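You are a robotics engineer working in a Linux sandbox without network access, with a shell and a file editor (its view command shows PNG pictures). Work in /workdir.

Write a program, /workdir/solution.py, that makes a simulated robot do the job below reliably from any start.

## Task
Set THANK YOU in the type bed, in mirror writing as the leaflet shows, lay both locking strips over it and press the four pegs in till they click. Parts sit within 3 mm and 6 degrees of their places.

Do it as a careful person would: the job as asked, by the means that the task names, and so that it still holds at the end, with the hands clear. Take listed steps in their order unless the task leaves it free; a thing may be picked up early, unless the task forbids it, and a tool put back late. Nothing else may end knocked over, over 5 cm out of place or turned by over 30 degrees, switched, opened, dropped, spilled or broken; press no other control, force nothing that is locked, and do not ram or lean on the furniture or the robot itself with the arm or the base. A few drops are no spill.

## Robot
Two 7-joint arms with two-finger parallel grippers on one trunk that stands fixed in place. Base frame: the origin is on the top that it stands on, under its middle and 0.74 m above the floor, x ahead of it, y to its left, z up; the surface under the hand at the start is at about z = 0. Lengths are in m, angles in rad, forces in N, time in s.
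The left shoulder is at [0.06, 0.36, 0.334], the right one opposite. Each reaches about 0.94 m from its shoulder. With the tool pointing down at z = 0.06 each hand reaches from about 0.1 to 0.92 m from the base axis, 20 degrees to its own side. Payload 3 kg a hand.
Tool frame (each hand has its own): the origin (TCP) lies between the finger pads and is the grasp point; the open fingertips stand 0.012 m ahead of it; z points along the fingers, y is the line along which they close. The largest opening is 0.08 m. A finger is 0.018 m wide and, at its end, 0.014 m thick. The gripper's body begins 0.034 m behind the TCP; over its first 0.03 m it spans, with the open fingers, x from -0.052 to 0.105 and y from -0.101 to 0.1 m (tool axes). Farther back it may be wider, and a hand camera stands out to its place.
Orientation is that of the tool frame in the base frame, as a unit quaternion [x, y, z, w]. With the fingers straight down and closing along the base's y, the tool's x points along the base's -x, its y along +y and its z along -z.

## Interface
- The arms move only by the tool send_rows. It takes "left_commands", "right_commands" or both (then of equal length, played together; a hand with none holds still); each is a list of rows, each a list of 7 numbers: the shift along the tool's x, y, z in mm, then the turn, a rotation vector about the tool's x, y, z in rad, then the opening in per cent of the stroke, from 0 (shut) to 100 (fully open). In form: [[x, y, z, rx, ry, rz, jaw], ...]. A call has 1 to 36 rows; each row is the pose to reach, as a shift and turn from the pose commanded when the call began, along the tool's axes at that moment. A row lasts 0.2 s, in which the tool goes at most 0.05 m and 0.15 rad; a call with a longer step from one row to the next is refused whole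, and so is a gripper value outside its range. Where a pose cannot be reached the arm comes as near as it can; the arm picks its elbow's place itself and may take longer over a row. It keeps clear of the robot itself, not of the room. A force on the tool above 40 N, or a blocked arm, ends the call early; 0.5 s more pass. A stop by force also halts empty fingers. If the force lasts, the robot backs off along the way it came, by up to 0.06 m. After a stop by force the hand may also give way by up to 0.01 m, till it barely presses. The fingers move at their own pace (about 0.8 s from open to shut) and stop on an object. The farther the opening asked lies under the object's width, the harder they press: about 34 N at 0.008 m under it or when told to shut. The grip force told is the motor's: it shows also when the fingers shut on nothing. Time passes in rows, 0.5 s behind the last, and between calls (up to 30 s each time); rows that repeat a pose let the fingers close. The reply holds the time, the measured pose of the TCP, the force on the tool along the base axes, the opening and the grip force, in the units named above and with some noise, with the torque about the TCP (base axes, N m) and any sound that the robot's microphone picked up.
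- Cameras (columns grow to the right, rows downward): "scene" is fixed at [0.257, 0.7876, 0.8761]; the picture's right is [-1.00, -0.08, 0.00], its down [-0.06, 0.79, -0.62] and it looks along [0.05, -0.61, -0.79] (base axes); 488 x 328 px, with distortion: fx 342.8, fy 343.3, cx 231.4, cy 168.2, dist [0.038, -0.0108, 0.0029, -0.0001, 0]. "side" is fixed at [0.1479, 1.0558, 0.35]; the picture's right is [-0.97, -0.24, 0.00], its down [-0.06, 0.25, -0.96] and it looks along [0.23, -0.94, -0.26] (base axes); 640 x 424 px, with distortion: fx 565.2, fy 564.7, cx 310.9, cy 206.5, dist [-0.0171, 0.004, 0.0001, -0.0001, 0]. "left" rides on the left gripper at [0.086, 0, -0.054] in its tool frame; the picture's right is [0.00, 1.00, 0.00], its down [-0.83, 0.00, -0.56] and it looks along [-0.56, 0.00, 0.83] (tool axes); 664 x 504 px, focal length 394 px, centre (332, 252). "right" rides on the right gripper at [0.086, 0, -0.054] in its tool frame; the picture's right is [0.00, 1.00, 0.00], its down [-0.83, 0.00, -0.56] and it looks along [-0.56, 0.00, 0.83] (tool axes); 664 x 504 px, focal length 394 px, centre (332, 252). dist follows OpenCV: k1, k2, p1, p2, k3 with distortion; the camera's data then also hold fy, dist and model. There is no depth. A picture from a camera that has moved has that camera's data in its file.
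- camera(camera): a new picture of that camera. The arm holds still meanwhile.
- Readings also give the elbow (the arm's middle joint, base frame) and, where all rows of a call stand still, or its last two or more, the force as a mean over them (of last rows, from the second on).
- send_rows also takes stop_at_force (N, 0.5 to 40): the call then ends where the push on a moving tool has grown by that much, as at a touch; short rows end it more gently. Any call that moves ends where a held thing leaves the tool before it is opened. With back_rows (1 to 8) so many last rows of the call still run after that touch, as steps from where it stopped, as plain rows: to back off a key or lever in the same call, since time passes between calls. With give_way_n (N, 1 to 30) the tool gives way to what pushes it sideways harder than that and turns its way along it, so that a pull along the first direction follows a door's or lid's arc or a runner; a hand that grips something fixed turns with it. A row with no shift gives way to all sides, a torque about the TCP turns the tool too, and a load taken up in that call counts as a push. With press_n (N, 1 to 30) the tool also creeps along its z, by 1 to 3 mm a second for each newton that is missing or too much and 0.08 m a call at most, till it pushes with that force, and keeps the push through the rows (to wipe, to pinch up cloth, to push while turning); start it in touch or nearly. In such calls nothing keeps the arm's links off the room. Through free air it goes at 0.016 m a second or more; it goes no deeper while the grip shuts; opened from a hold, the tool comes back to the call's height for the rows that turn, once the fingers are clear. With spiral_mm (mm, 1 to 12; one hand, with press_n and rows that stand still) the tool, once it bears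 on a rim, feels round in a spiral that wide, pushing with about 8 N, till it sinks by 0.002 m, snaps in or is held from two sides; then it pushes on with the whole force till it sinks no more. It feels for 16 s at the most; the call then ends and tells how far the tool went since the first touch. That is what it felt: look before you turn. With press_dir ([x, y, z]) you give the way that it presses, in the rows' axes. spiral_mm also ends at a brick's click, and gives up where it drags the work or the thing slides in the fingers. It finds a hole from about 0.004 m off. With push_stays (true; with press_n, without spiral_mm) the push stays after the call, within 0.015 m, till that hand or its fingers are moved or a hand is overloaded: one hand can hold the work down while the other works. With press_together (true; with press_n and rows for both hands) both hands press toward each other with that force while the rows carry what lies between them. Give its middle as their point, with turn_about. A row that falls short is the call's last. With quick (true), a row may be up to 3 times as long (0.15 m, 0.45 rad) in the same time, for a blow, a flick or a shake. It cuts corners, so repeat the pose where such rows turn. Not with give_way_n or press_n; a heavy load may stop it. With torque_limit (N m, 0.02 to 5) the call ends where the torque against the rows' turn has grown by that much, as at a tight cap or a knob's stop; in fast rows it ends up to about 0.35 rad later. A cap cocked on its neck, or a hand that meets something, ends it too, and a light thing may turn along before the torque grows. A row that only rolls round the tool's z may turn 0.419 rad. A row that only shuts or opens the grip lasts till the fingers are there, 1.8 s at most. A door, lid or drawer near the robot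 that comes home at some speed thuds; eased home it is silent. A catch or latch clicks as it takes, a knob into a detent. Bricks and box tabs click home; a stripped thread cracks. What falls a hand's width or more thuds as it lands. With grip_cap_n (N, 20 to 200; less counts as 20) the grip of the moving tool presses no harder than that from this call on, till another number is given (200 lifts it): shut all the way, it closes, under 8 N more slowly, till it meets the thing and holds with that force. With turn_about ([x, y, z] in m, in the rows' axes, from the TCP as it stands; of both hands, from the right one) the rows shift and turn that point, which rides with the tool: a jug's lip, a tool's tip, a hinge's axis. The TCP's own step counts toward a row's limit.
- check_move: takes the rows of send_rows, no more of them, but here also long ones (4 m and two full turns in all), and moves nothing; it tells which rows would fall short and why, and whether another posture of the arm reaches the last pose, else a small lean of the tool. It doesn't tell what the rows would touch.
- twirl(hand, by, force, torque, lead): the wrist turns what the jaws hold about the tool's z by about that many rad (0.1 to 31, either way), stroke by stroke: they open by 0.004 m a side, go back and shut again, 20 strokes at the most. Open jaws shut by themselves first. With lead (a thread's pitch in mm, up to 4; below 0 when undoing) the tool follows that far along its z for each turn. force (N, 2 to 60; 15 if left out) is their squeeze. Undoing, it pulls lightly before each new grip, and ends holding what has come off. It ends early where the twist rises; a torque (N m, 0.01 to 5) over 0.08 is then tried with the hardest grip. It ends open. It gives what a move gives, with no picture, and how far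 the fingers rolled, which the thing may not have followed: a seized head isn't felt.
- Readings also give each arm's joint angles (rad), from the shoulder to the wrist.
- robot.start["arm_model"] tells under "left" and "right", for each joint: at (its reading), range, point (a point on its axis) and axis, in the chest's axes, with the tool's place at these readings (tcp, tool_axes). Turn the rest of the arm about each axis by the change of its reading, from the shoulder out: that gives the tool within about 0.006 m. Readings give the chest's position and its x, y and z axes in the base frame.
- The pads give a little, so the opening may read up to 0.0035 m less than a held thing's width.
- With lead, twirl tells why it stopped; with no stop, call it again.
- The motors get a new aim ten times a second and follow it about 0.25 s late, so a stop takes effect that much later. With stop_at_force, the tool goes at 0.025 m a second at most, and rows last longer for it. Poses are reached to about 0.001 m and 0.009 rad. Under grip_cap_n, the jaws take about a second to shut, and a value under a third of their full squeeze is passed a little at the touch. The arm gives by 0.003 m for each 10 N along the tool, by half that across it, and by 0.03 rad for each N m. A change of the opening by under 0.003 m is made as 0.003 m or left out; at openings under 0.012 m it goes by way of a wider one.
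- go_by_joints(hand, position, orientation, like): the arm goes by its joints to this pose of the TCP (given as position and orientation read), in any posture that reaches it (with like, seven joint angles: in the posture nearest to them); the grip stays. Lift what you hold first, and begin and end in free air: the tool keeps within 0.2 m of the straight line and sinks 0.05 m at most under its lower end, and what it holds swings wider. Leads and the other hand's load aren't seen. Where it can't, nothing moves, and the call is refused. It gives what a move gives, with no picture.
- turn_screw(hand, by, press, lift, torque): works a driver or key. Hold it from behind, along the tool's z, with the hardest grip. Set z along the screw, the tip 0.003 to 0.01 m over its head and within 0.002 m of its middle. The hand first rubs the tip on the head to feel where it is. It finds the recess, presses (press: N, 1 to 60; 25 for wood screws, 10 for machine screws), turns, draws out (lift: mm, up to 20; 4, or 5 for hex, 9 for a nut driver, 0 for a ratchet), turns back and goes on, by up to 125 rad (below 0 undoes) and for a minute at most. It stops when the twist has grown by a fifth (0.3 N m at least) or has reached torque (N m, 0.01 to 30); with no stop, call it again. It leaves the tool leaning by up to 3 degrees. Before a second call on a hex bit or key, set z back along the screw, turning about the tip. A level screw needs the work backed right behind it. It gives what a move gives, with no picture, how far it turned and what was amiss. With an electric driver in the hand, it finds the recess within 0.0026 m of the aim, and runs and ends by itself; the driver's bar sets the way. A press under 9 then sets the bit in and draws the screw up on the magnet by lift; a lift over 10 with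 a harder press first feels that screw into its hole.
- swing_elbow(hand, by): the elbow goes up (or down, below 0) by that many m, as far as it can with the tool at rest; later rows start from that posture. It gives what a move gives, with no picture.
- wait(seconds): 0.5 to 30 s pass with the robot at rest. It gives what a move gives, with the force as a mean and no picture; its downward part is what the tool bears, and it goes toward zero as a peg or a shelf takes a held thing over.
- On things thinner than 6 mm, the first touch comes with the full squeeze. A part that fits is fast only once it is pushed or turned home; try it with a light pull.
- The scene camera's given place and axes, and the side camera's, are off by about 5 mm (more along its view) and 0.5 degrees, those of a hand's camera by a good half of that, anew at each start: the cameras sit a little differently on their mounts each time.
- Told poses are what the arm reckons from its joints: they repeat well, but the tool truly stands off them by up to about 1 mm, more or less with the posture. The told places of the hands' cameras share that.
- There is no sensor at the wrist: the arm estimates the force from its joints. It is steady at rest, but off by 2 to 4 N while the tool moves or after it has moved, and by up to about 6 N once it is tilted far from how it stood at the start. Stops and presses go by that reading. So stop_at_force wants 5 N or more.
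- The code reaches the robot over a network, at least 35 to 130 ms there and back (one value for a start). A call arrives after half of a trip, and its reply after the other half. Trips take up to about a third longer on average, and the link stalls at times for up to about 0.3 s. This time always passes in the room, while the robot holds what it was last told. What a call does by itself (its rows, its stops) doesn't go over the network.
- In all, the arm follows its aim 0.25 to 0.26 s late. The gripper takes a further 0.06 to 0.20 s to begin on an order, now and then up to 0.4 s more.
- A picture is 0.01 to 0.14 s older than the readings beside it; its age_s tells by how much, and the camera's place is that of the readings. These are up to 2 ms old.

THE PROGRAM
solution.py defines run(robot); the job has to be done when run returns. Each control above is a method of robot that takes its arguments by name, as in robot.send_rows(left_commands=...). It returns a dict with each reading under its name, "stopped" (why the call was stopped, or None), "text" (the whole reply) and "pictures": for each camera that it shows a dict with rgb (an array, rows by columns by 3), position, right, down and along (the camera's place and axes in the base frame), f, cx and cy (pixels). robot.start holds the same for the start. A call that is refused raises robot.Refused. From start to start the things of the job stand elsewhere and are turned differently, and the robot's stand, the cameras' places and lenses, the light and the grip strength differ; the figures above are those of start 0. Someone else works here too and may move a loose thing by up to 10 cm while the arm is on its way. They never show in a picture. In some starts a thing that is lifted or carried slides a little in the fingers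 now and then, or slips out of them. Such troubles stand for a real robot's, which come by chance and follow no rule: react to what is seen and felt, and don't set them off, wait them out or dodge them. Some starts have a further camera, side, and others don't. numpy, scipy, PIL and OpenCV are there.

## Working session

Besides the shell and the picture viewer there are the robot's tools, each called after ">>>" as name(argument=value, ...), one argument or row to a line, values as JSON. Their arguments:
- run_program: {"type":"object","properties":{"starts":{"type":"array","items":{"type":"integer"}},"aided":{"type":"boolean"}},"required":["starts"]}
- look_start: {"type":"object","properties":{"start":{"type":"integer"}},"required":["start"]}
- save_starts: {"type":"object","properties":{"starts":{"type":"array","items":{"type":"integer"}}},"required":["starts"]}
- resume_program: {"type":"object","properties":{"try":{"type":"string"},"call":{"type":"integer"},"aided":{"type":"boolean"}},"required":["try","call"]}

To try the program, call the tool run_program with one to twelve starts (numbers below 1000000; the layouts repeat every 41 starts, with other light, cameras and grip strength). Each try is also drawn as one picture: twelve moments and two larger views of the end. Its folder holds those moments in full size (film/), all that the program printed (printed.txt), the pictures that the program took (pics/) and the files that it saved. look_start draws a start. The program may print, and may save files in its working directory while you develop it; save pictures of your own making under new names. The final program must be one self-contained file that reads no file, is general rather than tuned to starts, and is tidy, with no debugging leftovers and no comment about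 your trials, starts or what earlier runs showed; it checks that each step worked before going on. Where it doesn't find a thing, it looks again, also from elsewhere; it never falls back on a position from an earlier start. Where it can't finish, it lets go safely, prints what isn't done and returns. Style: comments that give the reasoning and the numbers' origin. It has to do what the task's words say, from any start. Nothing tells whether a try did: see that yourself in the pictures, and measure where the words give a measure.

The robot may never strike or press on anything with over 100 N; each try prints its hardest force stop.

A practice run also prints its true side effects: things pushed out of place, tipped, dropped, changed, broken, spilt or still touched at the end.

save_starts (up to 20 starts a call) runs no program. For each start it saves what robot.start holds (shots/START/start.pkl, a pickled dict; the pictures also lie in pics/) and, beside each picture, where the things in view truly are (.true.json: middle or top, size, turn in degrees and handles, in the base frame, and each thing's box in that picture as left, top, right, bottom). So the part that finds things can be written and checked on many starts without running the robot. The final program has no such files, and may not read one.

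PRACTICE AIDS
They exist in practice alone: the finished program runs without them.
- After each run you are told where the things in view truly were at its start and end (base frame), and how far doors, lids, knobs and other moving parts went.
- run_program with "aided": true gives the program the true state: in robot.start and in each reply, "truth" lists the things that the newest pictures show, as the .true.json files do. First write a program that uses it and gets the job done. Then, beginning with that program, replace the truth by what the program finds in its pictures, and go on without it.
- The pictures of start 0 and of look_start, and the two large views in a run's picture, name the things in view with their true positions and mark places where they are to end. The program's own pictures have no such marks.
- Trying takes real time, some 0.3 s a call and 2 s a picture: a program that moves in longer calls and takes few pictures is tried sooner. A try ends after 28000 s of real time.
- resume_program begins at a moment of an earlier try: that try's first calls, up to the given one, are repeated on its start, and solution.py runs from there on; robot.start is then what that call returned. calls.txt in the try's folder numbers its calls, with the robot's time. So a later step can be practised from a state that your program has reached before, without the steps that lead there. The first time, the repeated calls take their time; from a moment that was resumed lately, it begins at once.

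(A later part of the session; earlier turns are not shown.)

```bash
cd /workdir && cat src/p1_geometry.py src/p2_arm.py
```

```text
"""Set THANK YOU in the type bed, lay both locking strips over it and peg them down.

Outline:
  1. The hand cameras look over the table and find the bed, the leaflet and the parts.
     Each camera's mount is then calibrated on the bed's pockets.
  2. The blocks, the strips and the pegs go in, in the leaflet's order. Every part is
     measured just before it is gripped, again in the fingers together with its place, and
     once more after it is let go.
  3. A part that no arm can take straight to its place is first put down in a free spot.
  4. The pegs lie on their sides: one hand holds the shank and the other takes the head.

Lengths are in m unless multiplied by MM. Sizes of the parts, the hand and the stand were
measured in calibrated hand-camera pictures, to about 0.2 mm for the parts and 3 mm for the rest.
"""
import itertools
from collections import namedtuple
from contextlib import suppress
from functools import cache, cached_property

import cv2
import numpy as np
from scipy.ndimage import gaussian_filter1d
from scipy.optimize import least_squares
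from scipy.sparse.csgraph import dijkstra
from scipy.spatial.distance import cdist
from scipy.spatial.transform import Rotation

MM = 1e-3
DEG = np.pi / 180
SIDES = ("left", "right")


class Setback(Exception):
    """A step did not work out. The job looks at the table again and tries anew."""


class Refusal(Setback):
    """The robot did not take a command."""


class Unreachable(Setback):
    """No hand can take a part where it lies."""


class Lost(Setback):
    """A part is not where it should be; it was last known to be at `place`."""

    def __init__(self, part, place, reason):
        super().__init__(f"{part} {reason}")
        self.part, self.place = part, place


# ---------------------------------------------------------------- poses (4 x 4 matrices)

def shift(x=0.0, y=0.0, z=0.0):
    pose = np.eye(4)
    pose[:3, 3] = x, y, z
    return pose


def turn(axis, angle):
    i, j = {"x": (1, 2), "y": (2, 0), "z": (0, 1)}[axis]
    pose = np.eye(4)
    pose[i, i] = pose[j, j] = np.cos(angle)
    pose[j, i], pose[i, j] = np.sin(angle), -np.sin(angle)
    return pose


def from_twist(twist):
    """Pose from a shift and a rotation vector."""
    pose = shift(*twist[:3])
    pose[:3, :3] = cv2.Rodrigues(np.array(twist[3:6], float))[0]
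    return pose


def to_twist(pose):
    return np.r_[pose[:3, 3], Rotation.from_matrix(pose[:3, :3]).as_rotvec()]


def inverse(pose):
    result = np.eye(4)
    result[:3, :3] = pose[:3, :3].T
    result[:3, 3] = -pose[:3, :3].T @ pose[:3, 3]
    return result


def apply(pose, points):
    return np.asarray(points, float) @ pose[:3, :3].T + pose[:3, 3]


def apart(a, b):
    """Distance and angle between two poses."""
    twist = to_twist(inverse(a) @ b)
    return np.linalg.norm(twist[:3]), np.linalg.norm(twist[3:])


def wrap(angle):
    return (angle + np.pi) % (2 * np.pi) - np.pi


def flat(x, y, yaw=0.0, z=0.0):
    return shift(x, y, z) @ turn("z", yaw)


def heading(pose):
    return np.arctan2(pose[1, 0], pose[0, 0])


def tool_pose(position, yaw=0.0, pitch=0.0):
    """Fingers down. At yaw 0 the camera is on the robot's side; a positive pitch raises it."""
    return shift(*position) @ turn("z", yaw) @ turn("y", pitch) @ np.diag([-1.0, 1.0, -1.0, 1.0])


def lean(tool):
    """The angle by which the fingers are off straight down."""
    return np.arccos(np.clip(-tool[2, 2], -1, 1))


def between(a, b, step=0.03, turn_step=0.12):
    """Poses along the straight way from a (left out) to b."""
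    twist = to_twist(inverse(a) @ b)
    count = max(np.linalg.norm(twist[:3]) / step, np.linalg.norm(twist[3:]) / turn_step, 1)
    count = int(np.ceil(count))
    return [a @ from_twist(twist * k / count) for k in range(1, count + 1)]


# ---------------------------------------------------------------- the things of the job
# Bed frame: origin on the table under its middle, x along the rows to the reader's right,
# y toward the long row. Blocks and strips: origin in the middle of the underside, a block's
# y is its letter's "up". Pegs: origin under the head, z toward the head's top.

BED_SIZE = (220 * MM, 124 * MM)
BED_TOP = 22 * MM
POCKET_SIZE = (25 * MM, 29 * MM)
POCKET_DEPTH = 10 * MM
PITCH = 30 * MM
ROW_Y = {"long": 29 * MM, "short": -29 * MM}
SOCKET_TOP = BED_TOP + 4 * MM
SOCKET_RADII = (4.6 * MM, 9.85 * MM)
# The leaflet's view from above, left to right: both words run backwards.
ROW_TEXT = {"long": "KNAHT", "short": "UOY"}
HOLE_X = {"long": 90 * MM, "short": 60 * MM}

FOOT = (24 * MM, 28 * MM, 14 * MM)
BODY = (20 * MM, 24 * MM, 35 * MM)
BLOCK_TOP = 38 * MM
LETTER_TOP = BED_TOP - POCKET_DEPTH + BLOCK_TOP
STRIP_LENGTH = {"long": 204 * MM, "short": 144 * MM}
STRIP_WIDTH, STRIP_THICK = 38 * MM, 8 * MM
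WINDOW = (21.5 * MM, 25.5 * MM)
HEAD_RADIUS, SHANK_RADIUS, PEG_HALF = 9 * MM, 4 * MM, 12 * MM
PEG_SNAP = 4.5 * MM    # how far above its place a peg first bears on its socket
PEG_SLOPE = 25 * DEG   # of a peg that rests on its head's rim and its shank's tip
RACK_SIZE = (170 * MM, 30 * MM, 20 * MM)
LEAFLET_WIDTH, LEAFLET_HEIGHT, LEAFLET_LEAN = 0.42, 0.265, 28 * DEG


def pocket_places(row):
    count = len(ROW_TEXT[row])
    return [((k - (count - 1) / 2) * PITCH, ROW_Y[row]) for k in range(count)]


LETTER_PLACE = {letter: shift(x, y, BED_TOP - POCKET_DEPTH) for row in ROW_TEXT
                for letter, (x, y) in zip(ROW_TEXT[row], pocket_places(row))}
STRIP_PLACE = {row: shift(0, y, SOCKET_TOP) for row, y in ROW_Y.items()}
PEG_PLACES = [STRIP_PLACE[row] @ shift(end * HOLE_X[row], 0, STRIP_THICK)
              for row in ROW_Y for end in (-1, 1)]

# A solid is a box with the given half sizes, grown all round by `pad`.
Solid = namedtuple("Solid", "pose half pad")


def solid(pose, size, low=0.0, pad=0.0):
    """A box that stands on the frame's plane z = low and ends at z = size[2]."""
    half = np.array([size[0], size[1], size[2] - low]) / 2
    return Solid(pose @ shift(z=low + half[2]), half, pad)


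TABLE_TOP = solid(np.eye(4), (4.0, 4.0, 0.0), -1.0)


def slab(size, heights, x=0.0, y=0.0):
    """The corners of a box."""
    return np.array([(x + i * size[0] / 2, y + j * size[1] / 2, z)
                     for i in (-1, 1) for j in (-1, 1) for z in heights])


def disc(radius, heights, x=0.0, y=0.0, corners=32):
    """Points on the rims of a cylinder."""
    return np.array([(x + radius * np.cos(a), y + radius * np.sin(a), z)
                     for a in np.arange(corners) * 2 * np.pi / corners for z in heights])


class Part:
    """A loose thing: a letter block (named by its letter), a strip ("long", "short") or a peg."""

    def __init__(self, name, pose, seen_from=np.inf):
        self.name = name
        self.kind = "peg" if name == "peg" else "strip" if name in ROW_Y else "block"
        self.pose = pose
        self.seen_from = seen_from   # the camera's distance when the pose was taken
        self.placed = False
        self.troubles = 0            # how often it could not be taken or set

    def __str__(self):
        return {"peg": "a peg", "strip": f"the {self.name} strip"}.get(self.kind, f"block {self.name}")

    def off(self, pose):
        """How far it is from this pose, seen from above."""
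        return np.linalg.norm(self.pose[:2, 3] - pose[:2, 3])

    def on_table(self):
        """Whether it rests on the table in one of the ways that a single picture can tell."""
        upright, height = self.pose[2, 2:]
        if self.kind != "peg":
            return upright > 0.997 and abs(height) < 3 * MM
        if abs(upright) > 0.997:
            return abs(height - PEG_HALF) < 3 * MM
        return -0.08 < upright < np.sin(PEG_SLOPE) + 0.08 and abs(height - HEAD_RADIUS) < 3 * MM

    def solids(self, pose=None, pad=0.0):
        pose = self.pose if pose is None else pose
        if self.kind == "block":
            return [solid(pose, FOOT, pad=pad), solid(pose, (*BODY[:2], BLOCK_TOP), pad=pad)]
        if self.kind == "strip":
            return [solid(pose, (STRIP_LENGTH[self.name], STRIP_WIDTH, STRIP_THICK), pad=pad)]
        return [solid(pose, (2 * HEAD_RADIUS, 2 * HEAD_RADIUS, PEG_HALF), pad=pad),
                solid(pose, (2 * SHANK_RADIUS, 2 * SHANK_RADIUS, 0), -PEG_HALF, pad)]

    def points(self, step=0.024):
        """Points of the part in its own frame, at most a step apart, to test it against others."""
        if self.kind == "peg":
            corners = max(8, int(2 * np.pi * HEAD_RADIUS / step))
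            return np.vstack([disc(HEAD_RADIUS, (0, PEG_HALF), corners=corners),
                              disc(SHANK_RADIUS, (0, -PEG_HALF), corners=corners)])
        points = []
        for box in self.solids(np.eye(4)):
            steps = [np.linspace(-h, h, int(2 * h / step) + 2) for h in box.half]
            points += list(apply(box.pose, list(itertools.product(*steps))))
        return np.array(points)


# ---------------------------------------------------------------- the hand and the stand

FINGER_TIP = 12 * MM
CAMERA_IN_TOOL = np.array([[0, -0.8263, -0.5633, 0.086], [1, 0, 0, 0],
                           [0, -0.5633, 0.8263, -0.054], [0, 0, 0, 1]])
LOOK_DOWN = np.arctan2(0.5633, 0.8263)  # the pitch at which the camera looks straight down


def grid_spheres(xs, ys, zs, radius):
    return [(x, y, z, radius) for x in xs for y in ys for z in zs]


# Spheres (x, y, z, radius; mm, tool axes) that fill the hand. A finger's y counts from its pad.
FINGER_SPHERES = MM * np.array(
    grid_spheres((-6, 0, 6), (3, 11.5), (9, -2), 3) + grid_spheres((-4, 4), (13,), (-11,), 6)
    + grid_spheres((-4, 4), (19,), (-22,), 8))
HAND_SPHERES = MM * np.array(
    grid_spheres((-11, 11), range(-92, 93, 23), (-44,), 10)          # underside of the body
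    + grid_spheres((0,), range(-80, 81, 32), (-66, -100), 23)        # body
    + grid_spheres((-47,), (-14, 0, 14), (-50, -78), 6)              # box on the back
    + [(93, 0, -66, 20), (68, 0, -76, 9), (46, 0, -85, 9)]           # camera and its stalk
    + grid_spheres((0,), (0,), (-135, -175, -215, -255), 48)         # wrist
    + [(45, -45, -135, 28)])                                         # handle on the wrist


def hand_spheres(opening):
    finger = FINGER_SPHERES + [0, opening / 2, 0, 0]
    return np.vstack([finger, finger * [1, -1, 1, 1], HAND_SPHERES])


def stand_solids(shoulders):
    """The mast at the origin (foot, bracket, slanting pole) and the two arms' pedestals.
    The robot will not let a hand within 0.1 m of a pedestal's axis."""
    pad = 5 * MM
    solids = [Solid(shift(z=0.01), np.array([0.01, 0.01, 0.035]), 0.04 + pad),
              solid(shift(-0.015), (0.17, 0.054, 0.109), 0.087, 2 * MM),
              Solid(shift(z=0.1) @ turn("y", -0.23) @ shift(z=0.4), np.array([0, 0, 0.4]), 0.025)]
    for x, y, z in shoulders:
        solids += [Solid(shift(x, y, z / 2), np.array([0, 0, z / 2]), 0.097 + pad),
                   Solid(shift(x, y, z), np.zeros(3), 0.105 + pad),
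                   solid(shift(x - 0.07, y), (0.17, 0.19, 0.02), pad=pad),
                   solid(shift(x - 0.07, y), (0.15, 0.14, 0.09), pad=pad)]
    return solids


def leaflet_solids(leaflet):
    """The leaning board and the wall. The frame lies under the middle of the board's front
    edge, with y toward the wall, which is 0.21 m behind that edge and bears a pin board
    and, from 0.85 m up, a shelf."""
    length = LEAFLET_HEIGHT / np.cos(LEAFLET_LEAN)
    board = leaflet @ turn("x", -LEAFLET_LEAN) @ shift(y=0.005)
    return [solid(board, (LEAFLET_WIDTH, 0.01, length), pad=7 * MM),
            solid(leaflet @ shift(y=0.13), (LEAFLET_WIDTH, 0.1, 0.14), pad=7 * MM),
            solid(leaflet @ shift(y=0.1), (LEAFLET_WIDTH, 0.2, 0.004), pad=3 * MM),
            solid(leaflet @ shift(y=0.68), (4.0, 1.0, 2.0), -1.0),
            solid(leaflet @ shift(y=0.45), (4.0, 1.0, 2.0), 0.84)]


class Obstacles:
    """Solids and spheres, stacked for quick distance tests."""

    def __init__(self, solids, spheres=None):
        frames = np.array([inverse(s.pose) for s in solids])
        self.axes = frames[:, :3, :3].transpose(0, 2, 1)
        self.offsets = frames[:, None, :3, 3]
        self.halves = np.array([s.half for s in solids])[:, None]
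        self.pads = np.array([s.pad for s in solids])[:, None]
        self.spheres = spheres

    def distances(self, points):
        """From each point to the nearest obstacle; negative inside one."""
        beyond = np.abs(points @ self.axes + self.offsets) - self.halves
        outside = np.sqrt((np.maximum(beyond, 0) ** 2).sum(2)) + np.minimum(beyond.max(2), 0)
        nearest = (outside - self.pads).min(0)
        if self.spheres is None:
            return nearest
        return np.minimum(nearest, (cdist(points, self.spheres[:, :3]) - self.spheres[:, 3]).min(1))

    def gap(self, spheres):
        return (self.distances(spheres[:, :3]) - spheres[:, 3]).min()

    def let_see(self, eye, points):
        """Which of the points have a free line of sight. The obstacles are drawn 7 mm too large."""
        lines = np.linspace(np.atleast_2d(points), eye, 60)[2:]
        return (self.distances(lines.reshape(-1, 3)).reshape(len(lines), -1) > -7 * MM).all(0)


def sphere_gap(a, b):
    return (cdist(a[:, :3], b[:, :3]) - a[:, 3:] - b[:, 3]).min()


def moved_spheres(pose, spheres):
    return np.c_[apply(pose, spheres[:, :3]), spheres[:, 3]]


def as_spheres(points, radius=0.0):
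    return np.c_[points, np.full(len(points), radius)]


class Table:
    """What is known of the work place."""

    def __init__(self, stand):
        self.stand = stand
        self.bed = self.leaflet = self.rack = None
        self.parts = []

    def part_at(self, name, place):
        """The part that has been set at this place of the bed, if any."""
        return next((part for part in self.parts if part.placed and part.name == name
                     and apart(part.pose, self.bed @ place)[0] < 0.01), None)

    def known(self, name, pose):
        """The listed part that a sighting is of, if any. Pegs differ by their places alone."""
        return next((part for part in self.parts
                     if part.name == name and (name != "peg" or part.off(pose) < 0.017)), None)

    def tall_solids(self):
        return self.stand + ([] if self.leaflet is None else leaflet_solids(self.leaflet))

    def spots(self, middle, half_size):
        """Points of the open table top before the robot, 4 cm apart, in a box with the bed's axes."""
        xs, ys = (np.linspace(-half, half, round(half / 0.02) + 1) for half in half_size)
        frame = flat(*middle[:2], heading(self.bed))
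        spots = apply(frame, list(itertools.product(xs, ys, [0])))
        free = Obstacles(self.tall_solids()).distances(spots + [0, 0, 0.01]) > 0
        return spots[free & (spots[:, 0] > -0.02)]

    def solids(self, without=()):
        solids = self.tall_solids()
        if self.bed is not None:
            solids.append(solid(self.bed, (*BED_SIZE, BED_TOP)))
< truncated lines 375-500 >
...ts[1], points[2], points[3], points[5]
        centres = [shoulder + s * axes[1] for s in (-0.07, 0.07)]
        centres += [shoulder + s * (upper - shoulder) for s in (0.25, 0.5, 0.75)]
        centres += [elbow + s * axes[3] for s in (-0.06, 0.06)]
        centres += [wrist - s * self.sense * axes[4] for s in (0.1, 0.2, 0.3)]
        centres += [wrist + s * axes[5] for s in (-0.03, 0.03, 0.075)]
        return np.vstack([as_spheres(centres, 0.06), moved_spheres(pose, hand)])

    def gap(self, obstacles, joints, hand=None):
        """Clearance of the arm, and the hand if one is given, from the obstacles, and of the hand
        from its own upper arm."""
        spheres = self.spheres(joints, HAND_SPHERES if hand is None else hand)
        return min(obstacles.gap(spheres[4:13] if hand is None else spheres[4:]),
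                   sphere_gap(spheres[13:], spheres[:5]))


ARM_GAP = 0.04       # kept between the two arms; the robot itself stops them at about 0.02 m


class Arm:
    """Plans and commands the moves of one arm, and keeps track of what it holds.

    Rows swing the elbow sideways bit by bit, and the robot does not keep it off the room. So rows
    are used only for short straight moves, and all longer ways go by joints.
    """

    def __init__(self, job, side):
        self.job, self.side = job, side
        start = job.robot.start
        chest = shift(*start["chest position"])
        chest[:3, :3] = np.array(start["chest axes"]).T
        self.model = Kinematics(start["arm_model"][side], chest)
        self.outward = 1 if side == "left" else -1   # the sign of y on its own side
        self.opening = self.width                    # as last asked for
        self.mount = np.eye(4)   # the camera's true place, seen from its told place
        self.bed = None          # the bed's pose as this arm reckons it
        self.held = None         # the part in the fingers
        self.grasp = None        # how it was taken
        self.in_hand = None      # and its pose in the tool frame
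        self.failed = []         # tool poses that did not work in the present step
        self.trail = []          # the postures that it has come by

    def read(self, name):
        return np.array(self.job.reply[f"{self.side}_{name}"], float)

    @property
    def other(self):
        return next(arm for arm in self.job.arms if arm is not self)

    @property
    def pose(self):
        pose = shift(*self.read("position"))
        pose[:3, :3] = Rotation.from_quat(self.read("orientation")).as_matrix()
        return pose

    @property
    def joints(self):
        return self.read("joint angles")

    @property
    def width(self):
        return float(self.read("grip_width"))

    def has_failed(self, tool):
        return any(np.linalg.norm(tool[:3, 3] - pose[:3, 3]) < 0.01 and apart(tool, pose)[1] < 0.1
                   for pose in self.failed)

    def strain(self, tool):
        """Lower for the poses that the arm takes with ease."""
        bearing, radius, twist = self.model.polar(tool)
        return 3 * lean(tool) + 0.1 * abs(twist) + 0.1 * abs(bearing) + abs(radius - 0.45)

    # -- commands

    def rows(self, poses):
        """Rows count from the measured pose, so each call makes up for the lag of the last."""
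        origin, jaw = inverse(self.pose), float(np.clip(self.opening / 0.08 * 100, 0, 100))
        twists = [to_twist(origin @ pose) for pose in poses]
        return {f"{self.side}_commands": [[*(twist[:3] / MM).tolist(), *twist[3:].tolist(), jaw]
                                          for twist in twists]}

    def allows(self, poses):
        """Ask the robot whether it would get through these poses."""
        try:
            answer = self.job.robot.check_move(**self.rows(poses))
        except self.job.robot.Refused:
            return False
        return f"{self.side} hand would fall short" not in answer

    def command(self, control, **arguments):
        """Make a move and see that the load is still there. Returns why it stopped early, or None."""
        stopped = self.job.call(control, **arguments)["stopped"]
        if self.held and not self.holds(self.grasp):
            part, self.held, place = self.held, None, self.pose[:3, 3]
            if place[2] < 0.09:   # it may have come to rest close by
                self.move(shift(z=0.04) @ self.pose)
            raise Lost(part, place, f"slipped out of the {self.side} hand")
        return stopped

    def send(self, poses, **options):
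        """Run through these poses, one a row. Returns why the arm stopped early, or None."""
        # 20 rows turn less than half a turn, so their rotation vectors do not flip.
        for first in range(0, len(poses), 20):
            batch = poses[first:first + 20]
            lead_in = between(self.pose, batch[0], 0.045, 0.145)[:-1]
            if len(lead_in) > 1:
                return "it fell short"
            if stopped := self.command("send_rows", **self.rows(lead_in + batch), **options):
                return stopped
        return None

    def move(self, goal, step=0.03, **options):
        """Straight to the goal, and one row more to settle."""
        return self.send(between(self.pose, goal, step) + [goal], **options)

    def settle(self, goal):
        """Friction in the joints leaves up to 1 mm; nudging halves that."""
        for _ in range(3):
            distance, angle = apart(self.pose, goal)
            if distance < 0.35 * MM and angle < 0.006:
                break
            self.move(goal)

    def swing(self, joints):
        """Move all joints evenly to this posture."""
        # The robot wants the tool within 0.2 m of a straight line; legs of 1.2 rad keep it so.
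        legs = int(abs(joints - self.joints)[:6].max() / 1.2) + 1
        self.trail.append(self.joints)
        for end in np.linspace(self.joints, joints, legs + 1)[1:]:
            poses = [self.model.forward(each)[0] for each in self.model.line(self.joints, end)[1:]]
            goal = poses[-1]
            try:
                stopped = self.command(
                    "go_by_joints", hand=self.side, position=goal[:3, 3].tolist(), like=end.tolist(),
                    orientation=Rotation.from_matrix(goal[:3, :3]).as_quat().tolist())
            except Refusal:   # in tight places only rows will do
                stopped = self.send(poses) if self.allows(poses[:20]) else "the robot refused"
            distance, angle = apart(self.pose, goal)
            if stopped or distance > 0.01 or angle > 0.05:
                raise Setback(f"the {self.side} hand did not get there: {stopped or 'it fell short'}")

    def set_jaw(self, opening):
        self.opening = opening
        self.send([self.pose] * 2)

    def holds(self, grasp):
        """The pads give, so the opening reads up to 3.5 mm under the part's width.
        In a skew grasp the part may turn to a narrower side."""
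        least = 3 * MM if grasp.hold == "skew" else grasp.width - 4 * MM
        return least < self.width < grasp.width + 3 * MM

    def grip(self, part, grasp, in_hand):
        """Shut the jaws; returns whether they stopped at the part's width."""
        opening = self.opening
        self.set_jaw(0.0)
        if not self.holds(grasp):
            self.set_jaw(opening)
            return False
        # The pads have turned the part square to them and pushed it to the middle.
        x, _, z, _, swivel, _ = to_twist(in_hand @ grasp.tool)
        self.in_hand = shift(x, 0, z) @ turn("y", swivel) @ inverse(grasp.tool)
        self.held, self.grasp = part, grasp
        return True

    def release(self, opening=None):
        """Open the jaws. A force on the tool halts them; then the hand eases off and tries again."""
        self.held, opening = None, opening or self.grasp.opening
        for _ in range(3):
            self.set_jaw(opening)
            if self.width > opening - 3.5 * MM:
                break
            self.move(shift(z=MM) @ self.pose)

    def look(self):
        picture = self.job.robot.camera(camera=self.side)["pictures"][self.side]
        return View(picture, self)

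    # -- clearance

    def fingers(self):
        """The fingers as convex pieces in the base frame."""
        pad = slab((18 * MM, 15 * MM), (-5 * MM, FINGER_TIP), 0, 7 * MM)
        stem = np.vstack([slab((19 * MM, 13 * MM), [-3 * MM], 0, 9 * MM),
                          slab((24 * MM, 20 * MM), [-36 * MM], 0, 19 * MM)])
        return [apply(self.pose, (piece + [0, self.width / 2, 0]) * [1, sign, 1])
                for piece in (pad, stem) for sign in (-1, 1)]

    def hand(self):
        """Spheres of the hand and its load, in the tool frame."""
        spheres = hand_spheres(self.width)
        if self.held is None:
            return spheres
        return np.vstack([spheres, as_spheres(apply(self.in_hand, self.held.points()))])

    def spheres(self):
        """The whole arm as it stands."""
        return self.model.spheres(self.joints, self.hand())

    def travel_obstacles(self, spheres=None):
        # Unseen or moved parts are allowed for by a slab over the whole table, a block high.
        slab = TABLE_TOP._replace(pad=BLOCK_TOP)
        return Obstacles(self.job.table.solids(without=[self.held, self.other.held]) + [slab],
                         spheres)

    def posture(self, obstacles, goal, then=None, swung=False):
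        """Joints for the goal, from which rows can go on to `then`, with the arm 3 mm clear at
        both; None if there are none. The hand itself is the caller's concern."""
        for joints in self.model.postures(goal, swung):
            ends = [joints] if then is None else [joints, self.model.trace(joints, then)]
            if all(end is not None and self.model.gap(obstacles, end) > 3 * MM for end in ends):
                return joints
        return None

    # -- routes

    def route(self, final, obstacles):
        """The postures to pass on a free way to the final one, or None."""
        model, hand = self.model, self.hand()
        plain, scattered = model.waypoints(self.joints, final)
        # Out of a tight corner, the way in may be the only one.
        stops = np.array([self.joints, final, *plain, *self.trail[-10:], *scattered])
        tight = [(model.forward(end)[0][:3, 3], model.gap(obstacles, end, hand)) for end in stops[:2]]

        def surcharge(a, b):
            """A leg needs 12 mm of room and is better with 30 mm. Ends that are tighter than
            that are left and reached at a widening gap."""
            line, extra = model.line(a, b), 0
            for joints in np.roll(line, len(line) // 2, axis=0):
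                place, gap = model.forward(joints)[0][:3, 3], model.gap(obstacles, joints, hand)
                widening = min(room - 1.5 * MM + (0.08 if room > 0 else 0.5) * np.linalg.norm(place - end)
                               for end, room in tight)
                if gap < min(12 * MM, widening):
                    return np.inf
                if gap < min(30 * MM, widening):
                    extra = 2
            return extra

        # A leg costs its time, counted in rad, with 0.6 for starting and stopping. Only the legs
        # of the shortest way are tested, until one way has passed whole; 250 tests take seconds.
        costs, tested = cdist(stops, stops, "chebyshev") + 0.6, set()
        costs[-len(scattered):] += 1
        if self.held:   # a load is carried low, where a fall does the least harm
            costs += [5 * max(model.forward(stop)[0][2, 3] - 0.12, 0) for stop in stops]
        while len(tested) < 250:
            lengths, onward = dijkstra(costs.T, indices=1, return_predecessors=True)
            if np.isinf(lengths[0]):
                break
            way = [0]
            while way[-1] != 1:
                way.append(onward[way[-1]])
            leg = next((leg for leg in zip(way, way[1:]) if leg not in tested), None)
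            if leg is None:
                return stops[way[1:]]
            tested.add(leg)
            costs[leg] += surcharge(*stops[list(leg)])
        return None

    def travel(self, goal, then=None, keep_free=None, make_room=True):
        """Go to a pose in free air, from which rows are to go on to the pose `then`. The other
        arm first makes room, also round the spheres of keep_free."""
        model, obstacles, hand = self.model, self.travel_obstacles(), self.hand()
        try:
            final = self.posture(obstacles, goal, then, swung=True)
            way = None if final is None else self.route(final, obstacles)
            if way is not None and make_room:
                corners = [self.joints, *way] + ([] if then is None else [model.trace(final, then)])
                swept = np.vstack([model.spheres(joints, hand) for a, b in zip(corners, corners[1:])
                                   for joints in model.line(a, b, 0.08)[1:]]
                                  + ([] if keep_free is None else [keep_free]))
                if sphere_gap(swept, self.other.spheres()) < ARM_GAP:
                    self.other.park(swept)
            if way is None or not self.pass_other(final):
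                raise Setback(f"the {self.side} hand has no free way to {goal[:3, 3].round(2)}")
            if then is not None and not self.allows([goal, then]):
                raise Setback(f"the {self.side} hand may not go to {then[:3, 3].round(2)}")
        except Lost:
            raise
        except Setback:
            self.failed += [goal] if then is None else [goal, then]
            raise

    def pass_other(self, final):
        """Take a way that leads past the other arm; returns whether there was one."""
        way = self.route(final, self.travel_obstacles(self.other.spheres() + [0, 0, 0, 0.01]))
        for joints in [] if way is None else way:
            self.swing(joints)
        return way is not None

    def park(self, keep_free=None):
        """Fold the arm up near its own shoulder, as clear of the given spheres as it can be."""
        present = self.other.spheres()
        keep_free = present if keep_free is None else np.vstack([keep_free, present])
        obstacles, hand, choices = self.travel_obstacles(), self.hand(), []
        for height, bearing in itertools.product((0.42, 0.25), (35, 0, 70, -30, 100, -55, 125)):
            goal = self.model.from_polar(self.outward * bearing * DEG, 0.33, height)
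            for joints in self.model.postures(goal):
                if self.model.gap(obstacles, joints, hand) > 0.025:
                    room = sphere_gap(self.model.spheres(joints, hand), keep_free)
                    choices.append((min(round(room, 2), 2 * ARM_GAP), joints))
        for _, joints in sorted(choices, key=lambda choice: -choice[0])[:4]:
            with suppress(Setback):   # the robot may find one way too close to the other arm
                if abs(joints - self.joints).max() < 0.15 or self.pass_other(joints):
                    return
```

```bash
cd /workdir && sed -n 368,384p src/p1_geometry.py; sed -n 1,120p src/p2_arm.py
```

```text
        free = Obstacles(self.tall_solids()).distances(spots + [0, 0, 0.01]) > 0
        return spots[free & (spots[:, 0] > -0.02)]

    def solids(self, without=()):
        solids = self.tall_solids()
        if self.bed is not None:
            solids.append(solid(self.bed, (*BED_SIZE, BED_TOP)))
            solids += [solid(self.bed @ shift(*place[:2, 3]), (0.02, 0.02, SOCKET_TOP))
                       for place in PEG_PLACES]
            # Ink tins and a carton are kept along the wall, on both sides of the leaflet.
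            solids += [solid(self.bed @ shift(x, 0.45), (0.6, 0.3, 0.08)) for x in (-0.75, 0.75)]
        if self.rack is not None:
            solids.append(solid(self.rack, RACK_SIZE, pad=MM))
        for part in self.parts:
            if part not in without:
                solids += part.solids()
        return solids


# ---------------------------------------------------------------- one arm

class Kinematics:
    """An arm's joints, from the robot's own arm model."""

    # Kept from the joints' ends, in rad; the elbow is close to its end in all near work.
    MARGIN = np.array([0.1, 0.1, 0.1, 0.03, 0.1, 0.1, 0.08])
    # How far each joint moves the hand or its load at most, in m for each rad.
    LEVERS = np.array([0.7, 0.7, 0.6, 0.55, 0.25, 0.25, 0.25])

    def __init__(self, model, chest):
        self.zero = np.array(model["at"])
        self.low, self.high = np.array(model["range"]).T + [self.MARGIN, -self.MARGIN]
        self.low[3] = 0.75   # with less bend at the elbow the arm is stretched and not exact
        self.points = apply(chest, model["point"])
        self.axes = np.array(model["axis"]) @ chest[:3, :3].T
        self.axes /= np.linalg.norm(self.axes, axis=1, keepdims=True)
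        self.cross = np.array([np.cross(np.eye(3), axis) for axis in self.axes])
        self.tool = shift(*model["tcp"])
        self.tool[:3, :3] = Rotation.from_matrix(np.array(model["tool_axes"]).T).as_matrix()
        self.tool = chest @ self.tool
        self.shoulder = self.points[0]
        # The left arm's readings count the other way round the upright axes.
        self.sense = np.sign(self.axes[0, 2])

    def forward(self, joints):
        """The tool's pose, and a point and the direction of each joint's axis."""
        change = (joints - self.zero)[:, None, None]
        links = np.tile(np.eye(4), (8, 1, 1))
        links[1:, :3, :3] += (np.sin(change) * self.cross
                              + (1 - np.cos(change)) * (self.cross @ self.cross))
        links[1:, :3, 3] = self.points - (links[1:, :3, :3] @ self.points[..., None])[..., 0]
        for k in range(2, 8):
            links[k] = links[k - 1] @ links[k]
        points = (links[:7, :3, :3] @ self.points[..., None])[..., 0] + links[:7, :3, 3]
        axes = (links[:7, :3, :3] @ self.axes[..., None])[..., 0]
        return links[7] @ self.tool, points, axes

    def solve(self, joints, goal, moving=1):
        """Joints for this pose, found from the given ones by least joint motion, or None."""
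        last = np.inf
        for _ in range(25):
            pose, points, axes = self.forward(joints)
            error = np.concatenate([goal[:3, 3] - pose[:3, 3],
                                    cv2.Rodrigues(goal[:3, :3] @ pose[:3, :3].T)[0][:, 0]])
            size = np.linalg.norm(error)
            if size < 5e-4:
                return joints
            if abs(size - last) < 0.01 * size:
                break
            jacobian = np.vstack([np.cross(axes, pose[:3, 3] - points).T, axes.T]) * moving
            step = jacobian.T @ np.linalg.solve(jacobian @ jacobian.T + 1e-4 * np.eye(6), error)
            joints = (joints + step / max(1.0, np.abs(step).max() / 0.5)).clip(self.low, self.high)
            last = size
        return None

    def trace(self, joints, goal):
        """The joints after rows along the straight way to the goal, or None. The robot follows
        rows with the least joint motion too."""
        for pose in between(self.forward(joints)[0], goal, 0.06, 0.3):
            joints = self.solve(joints, pose)
            if joints is None:
                break
        return joints

    def polar(self, pose):
        """Bearing and radius from the shoulder, and the tool's twist against that bearing,
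        counted as the last joint has it."""
        x, y = pose[:2, 3] - self.shoulder[:2]
        bearing, middle = np.arctan2(y, x), self.sense * (self.low[6] + self.high[6]) / 2
        yaw = np.arctan2(-pose[1, 0] - pose[0, 1], pose[1, 1] - pose[0, 0])
        return bearing, np.hypot(x, y), wrap(yaw - bearing + middle) - middle

    def from_polar(self, bearing, radius, height, twist=0.0):
        x, y = self.shoulder[:2] + radius * np.array([np.cos(bearing), np.sin(bearing)])
        return tool_pose((x, y, height), bearing + twist)

    def postures(self, goal, swung=False):
        """Joints for this pose: with the elbow upright, and if asked also swung to the sides."""
        bearing, _, twist = self.polar(goal)
        # A half-bent arm at the goal's bearing and twist is near every working posture.
        bent = np.array([self.sense * bearing, 0, 0, 2.3, 0, 0.84, -self.sense * twist])
        tries = [(bent, (1, 1, 0, 1, 1, 1, 1))]
        if swung:
            tries += [(bent + [elbow, 0.6, -elbow, 0, wrist, 0, -wrist], 1)
                      for elbow in (0.6, -0.6, 1.3, -1.3) for wrist in (0, 1.6, -1.6)]
        solutions = (self.solve(start.clip(self.low, self.high), goal, moving)
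                     for start, moving in tries)
        return (joints for joints in solutions if joints is not None)

    def line(self, a, b, step=0.03):
        """Postures from a to b, all joints moving evenly, with the hand at most a step apart."""
        return np.linspace(a, b, int(abs(b - a) @ self.LEVERS / step) + 2)

    def waypoints(self, a, b):
        """Postures that may lead round something between two postures: above and behind each,
        folded up at its bearing, and random ones. The seed only makes a plan repeatable."""
        found = []
        for joints in (a, b):
            pose = self.forward(joints)[0]
            bearing, _, twist = self.polar(pose)
            found += [self.trace(joints, shift(z=up) @ pose) for up in (0.04, 0.1, 0.2, 0.32)]
            found.append(self.trace(joints, pose @ shift(z=-0.07)))
            for radius, height in ((0.4, 0.18), (0.35, 0.34), (0.5, 0.2), (0.32, 0.55)):
                found += self.postures(self.from_polar(bearing, radius, height, twist))
        random = np.random.default_rng(0)
        scatter = random.normal((0, -0.25, 0, 0, 0, 0.25, 0), (0.4, 0.3, 0.2, 0.3, 0.3, 0.3, 0.5), (30, 7))
        return ([joints for joints in found if joints is not None],
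                (np.linspace(a, b, 30) + scatter).clip(self.low, self.high))

    def spheres(self, joints, hand):
        """Spheres round the shoulder and upper arm (5), the elbow and forearm (8), and the hand."""
        pose, points, axes = self.forward(joints)
        shoulder, upper, elbow, wrist = points[1], points[2], points[3], points[5]
        centres = [shoulder + s * axes[1] for s in (-0.07, 0.07)]
        centres += [shoulder + s * (upper - shoulder) for s in (0.25, 0.5, 0.75)]
        centres += [elbow + s * axes[3] for s in (-0.06, 0.06)]
        centres += [wrist - s * self.sense * axes[4] for s in (0.1, 0.2, 0.3)]
```

```bash
cd /workdir && cat src/p4_plan.py
```

```text
# ---------------------------------------------------------------- choosing grasps

# hold: which end the pads take. "top" and "bottom" come along the part's axis, "upper" and
# "lower" from the side; those four leave the other end free for the other hand. "skew" takes
# the part any way round, only to get it out of a corner.
# tool: the tool's pose in the part's frame; square: the same without any slant.
# width: the part's, between the pads; opening: the jaws', on the way in and out.
Grasp = namedtuple("Grasp", "hold tool square width opening")

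# The TCP's height on the part's axis, and the part's size there. The pads reach 12 mm ahead and
# 9 mm to the side, so each hold stays 1.5 to 4 mm from the next step in the part or the table.
HEAD, SHANK = (2 * HEAD_RADIUS,) * 2, (2 * SHANK_RADIUS,) * 2
HOLDS = {
    "block": {"top": (30 * MM, BODY), "upper": (26 * MM, BODY),
              "bottom": (0, FOOT), "lower": (5 * MM, FOOT)},
    "peg": {"top": (14.5 * MM, HEAD), "upper": (10.5 * MM, HEAD),
            "bottom": (-14.5 * MM, SHANK), "lower": (-11 * MM, SHANK)},
    "strip": {"top": (14 * MM, (None, STRIP_WIDTH))},
}
HOLD_PITCH = {"top": 0, "upper": np.pi / 2, "bottom": np.pi, "lower": -np.pi / 2}
OPPOSITE = {"lower": "top", "bottom": "upper"}
# Pitches of the hand in degrees. At -35 its camera, at 60 its back comes down to the table.
PITCHES = (0, 15, -12, 30, -25, 42, -35, 49, 54, 60)


def slanted(hold, square, width, pitch=0, room=11 * MM):
    """The hand leans about the pads' middle, 5 mm ahead of the TCP. A slanted finger's corner
    reaches lower, so the hand stays back by as much."""
    ahead, pitch = 5 * MM, pitch * DEG
    back = (FINGER_TIP - ahead) * (np.cos(pitch) - 1) + 9 * MM * abs(np.sin(pitch))
    tool = square @ shift(z=ahead - back) @ turn("y", pitch) @ shift(z=-ahead)
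    return Grasp(hold, tool, square, width, width + room)


@cache
def grasps(kind):
    """Square grasps, and slanted ones that keep the hand's body off something tall."""
    yaws = {"block": range(0, 360, 90), "peg": range(0, 360, 10), "strip": (0, 180)}[kind]
    offsets = (0, -0.03, 0.03, -0.06, 0.06) if kind == "strip" else (0,)
    result = []
    for (hold, (height, size)), yaw, x in itertools.product(HOLDS[kind].items(), yaws, offsets):
        square = tool_pose((x, 0, height), yaw * DEG, HOLD_PITCH[hold])
        width = size[yaw % 180 == 0]
        if hold in ("upper", "lower"):
            square = square @ shift(z=-5 * MM)   # the fingertips end 2 mm above the table
        # Leaning further than 15 degrees over a lying block, the pads would catch its wider foot.
        result += [slanted(hold, square, width, pitch)
                   for pitch in (PITCHES if hold in ("top", "upper") else [0])
                   if pitch <= 15 or (kind, hold) != ("block", "upper")]
        if (kind, hold) == ("peg", "lower"):     # so shallow that the hand clears set letters
            result.append(slanted(hold, square @ shift(z=-3.6 * MM), width))
    return result


def skew_grasps(part, depths):
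    """Grasps from any side, with the fingertips so many mm under the part's highest point.
    A strip may also be taken by a bar between two windows, with the hand along the strip."""
    if part.kind == "strip":
        for (x, _), yaw, pitch in itertools.product(pocket_places(part.name)[1:], (-90, 90), PITCHES):
            square = tool_pose((x - PITCH / 2, 0, 14 * MM), yaw * DEG)
            yield slanted("skew", square, PITCH - WINDOW[0], pitch, 7 * MM)
    points = apply(part.pose, part.points(3 * MM))
    tips = {max(points[:, 2].max() - depth * MM, 2 * MM) for depth in depths}
    for yaw, tip in itertools.product(np.arange(0, 360, 15) * DEG, tips):
        frame = turn("z", yaw)
        x, y, _ = apply(inverse(frame), points[points[:, 2] > tip]).T
        # The pads go between the two places where they will first touch.
        touch = (x[y > y.max() - MM].mean() + x[y < y.min() + MM].mean()) / 2
        square = frame @ tool_pose((touch, (y.max() + y.min()) / 2, tip + FINGER_TIP))
        if np.ptp(y) < 0.06:
            yield from (slanted("skew", inverse(part.pose) @ square, np.ptp(y), pitch)
                        for pitch in PITCHES)


def slant(grasp):
    return np.arccos(np.clip(grasp.tool[:3, 2] @ grasp.square[:3, 2], -1, 1))


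def hover(tool, height=0.052):
    """Back along the fingers, and up as far as it takes for them to clear all blocks."""
    return shift(z=height * (1 + tool[2, 2])) @ tool @ shift(z=-height)


def alike(part, place):
    """The poses that can't be told from this one."""
    turns = 36 if part.kind == "peg" else 2 if part.name in HALF_TURN_ALIKE else 1
    return [place @ turn("z", 2 * np.pi * k / turns) for k in range(turns)]


class Planner:
    """Finds grasps and poses that the arms can reach without touching anything else."""

    def __init__(self, job, part, place):
        self.arms, self.table, self.part, self.place = job.arms, job.table, part, place
        self.others, self.points = Obstacles(self.table.solids(without=[part])), part.points()
        self.obstacles = Obstacles(self.table.solids(without=[part]) + [TABLE_TOP._replace(pad=-MM)])
        self.stand, self.room = Obstacles(self.table.stand), job.arms[0].travel_obstacles()
        self.known = {}

    def fits(self, arm, tool, opening, barely=False):
        """Whether the arm reaches this pose, and the hand has room there, on the way in and to
        shut. Barely: with less room, or with the elbow swung aside."""
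        stages = [(0, opening), (0.02, opening), (0.052, opening), (0, opening - 12 * MM)]
        return (all(self.obstacles.gap(moved_spheres(hover(tool, height), hand_spheres(jaws)))
                    > (0.5 * MM if barely else 1.5 * MM) for height, jaws in stages)
                and not arm.has_failed(tool) and not arm.has_failed(hover(tool))
                and arm.posture(self.room, hover(tool), tool, swung=barely) is not None)

    def cramped(self, tool):
        """Close to the stand the robot's own guard may have the last word."""
        return self.stand.gap(moved_spheres(tool, HAND_SPHERES)) < 0.02

    def setting(self, arm, grasp):
        """The place, turned as suits, that this arm can bring the part to in this grasp."""
        # Across their other side, blocks leave no room for the fingers between them.
        if grasp.hold != "top" or slant(grasp) > 0.01 or grasp.width == BODY[0]:
            return None
        places = alike(self.part, self.place)
        if self.part.kind == "peg":   # the fingers best close across the row
            ease = [abs((place @ grasp.tool)[0, 1]) for place in places]
        else:
            ease = [0] * len(places)
        ranked = sorted(range(len(places)),
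                        key=lambda k: ease[k] + 0.1 * arm.strain(arm.bed @ places[k] @ grasp.tool))
        return next((places[k] for k in ranked
                     if self.fits(arm, arm.bed @ places[k] @ grasp.tool, grasp.width + 7 * MM,
                                  barely=self.part.troubles > 0)), None)

    def leads_on(self, arm, grasp):
        """Whether this grasp leads to the place, or to a handover that helps."""
        if (self.part.kind, grasp.hold) == ("peg", "lower"):   # an upright peg can't be put down
            arm, grasp = arm.other, grasps("peg")[0]
        key = arm, id(grasp)
            self.known[key] = grasp.hold in OPPOSITE or self.setting(arm, grasp) is not None

    def pickings(self, pose, choices, onward=False, most_lean=62 * DEG, spare=0.0, barely=False):
        """(arm, grasp) that can take a part at this pose, the easiest first."""
        pairs = [(arm, grasp) for grasp in choices for arm in self.arms
                 if lean(pose @ grasp.square) < min(most_lean, 48 * DEG)
                 and lean(pose @ grasp.tool) < most_lean]

        def cost(arm, grasp):
            """A strip held off its middle hangs askew; a skew grasp is surest narrow and deep."""
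            tool = pose @ grasp.tool
            return (arm.strain(tool) + 5 * abs(grasp.square[0, 3]) * (self.part.kind == "strip")
                    + 30 * (grasp.width + tool[2, 3]) * (grasp.hold == "skew"))

        return ((arm, grasp) for arm, grasp in sorted(pairs, key=lambda pair: cost(*pair))
                if (not onward or self.leads_on(arm, grasp))
                and self.fits(arm, pose @ grasp.tool, grasp.opening + spare, barely))

    def picking(self):
        """The best (arm, grasp) for the part where it lies."""
        pose, choices = self.part.pose, grasps(self.part.kind)
        square = [grasp for grasp in choices if slant(grasp) < 0.01]
        if not any(self.leads_on(arm, grasp) for grasp in square if grasp.hold == "top"
                   for arm in self.arms):
            raise Unreachable("no hand can get at the place")
        # The shallow grips are for a part that is sunk between others: a peg that has fallen
        # between the two strips stands out by 6 mm.
        deep = list(skew_grasps(self.part, (19, 14.5)))
        pair = (next(self.pickings(pose, square, onward=True), None)
                or next(self.pickings(pose, choices), None)
                or next(self.pickings(pose, deep), None)
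                or next(self.pickings(pose, choices + deep, barely=True), None)
                or next(self.pickings(pose, skew_grasps(self.part, (11, 8, 6, 4.5)), barely=True), None))
        if pair is None:
            raise Unreachable(f"no hand can get at {self.part}")
        return pair

    def clearance(self, pose):
        """How far the part would be from all other things at this pose."""
        return self.others.distances(apply(pose, self.points)).min()

    def goes_on_from(self, pose, wobble):
        """Whether the part can be taken on toward its place from this pose, even if it settles
        differently by this angle. A toppled block tilts by 6 degrees when it is let go."""
        choices = [grasp for grasp in grasps(self.part.kind) if slant(grasp) < 0.01]
        return any(not self.cramped(pose @ grasp.tool)
                   and all(self.fits(arm, shift(z=0.01) @ pose @ grasp.tool @ turn(axis, angle), grasp.opening)
                           for axis in "xyz" for angle in {-wobble, wobble})
                   for arm, grasp in self.pickings(pose, choices, True, 0.2, 0.01))

    def resting(self, arm):
        """A free spot for the held part, from which it can be taken on to its place."""
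        square = arm.grasp.square
        points = apply(tool_pose((0, 0, 0)) @ inverse(square), self.points)
        height = -points[:, 2].min()
        # Round the bed, on the robot's side of the leaflet: there is nothing but parts there.
        front = (inverse(self.table.bed) @ self.table.leaflet)[1, 3] - 0.05
        spots = [(self.table.bed @ shift(x, y))[:2, 3] for x in np.arange(-0.39, 0.4, 0.03)
                 for y in np.arange(front, -0.2, -0.03)]
        spots.sort(key=lambda spot: np.linalg.norm(spot - arm.pose[:2, 3]))
        for clearance, wobble in ((0.03, 0.17), (0.015, 0.17), (0.015, 0), (0.02, None)):
            for spot in spots:
                if self.others.gap(as_spheres([(*spot, 0.01)], 0.009 + clearance)) < 0:
                    continue
                for yaw in heading(self.table.bed) + np.arange(8) * np.pi / 4:
                    pose = tool_pose((*spot, height), yaw) @ inverse(square)
                    tool = pose @ inverse(arm.in_hand)
                    if (self.clearance(pose) > clearance
                            and not self.cramped(tool) and self.fits(arm, tool, arm.width + 0.02)
                            and (wobble is None or self.goes_on_from(pose, wobble))):
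                        return pose
        raise Setback(f"there is no free spot for {self.part}")

    def meeting(self, giver):
        """The giver's pose and the taker's grasp for a handover. The hands form a V, back to
        back, which leaves their cameras on the outside."""
        taker, hold = giver.other, OPPOSITE[giver.grasp.hold]
        facing = turn("y", np.pi / 2) @ turn("z", np.pi)
        grasp = min((each for each in grasps(self.part.kind) if each.hold == hold),
                    key=lambda each: apart(giver.in_hand @ each.tool, facing)[1] + slant(each))
        bed = Obstacles([solid(self.table.bed, (*BED_SIZE, 1.0))])
        # A part that falls should not fall into the bed, nor roll far: the hands best meet low
        # down, half way between the bed and the leaflet.
        spots = sorted(itertools.product(np.arange(0.26, 0.47, 0.04), np.arange(-0.05, 0.21, 0.05)),
                       key=lambda spot: np.linalg.norm(spot - apply(self.table.bed, (0, 0.125, 0))[:2]))
        places = [(*spot, z, yaw) for z in (0.11, 0.17, 0.24) for yaw in (0, -20, 20, -40) for spot in spots]
        places.sort(key=lambda place: bed.gap(as_spheres([place[:3]])) < 0.03)
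        hand = hand_spheres(0.04)
        for *place, yaw in places:
            giving = tool_pose(place, (yaw - 90 * giver.outward) * DEG, -45 * DEG)
            taking = giving @ giver.in_hand @ grasp.tool
            # The giver backs off afterwards, the taker comes up from behind.
            back = shift(z=-0.07)
            moves = [(giver, giving, giving @ back), (taker, taking @ back, taking)]
            if all(not arm.has_failed(first) and not arm.has_failed(last)
                   and min(self.room.gap(moved_spheres(pose, hand)) for pose in (first, last)) > 15 * MM
                   and arm.posture(self.room, first, last) is not None for arm, first, last in moves):
                return giving, grasp
        raise Setback("there is no room for the hands to meet")
```

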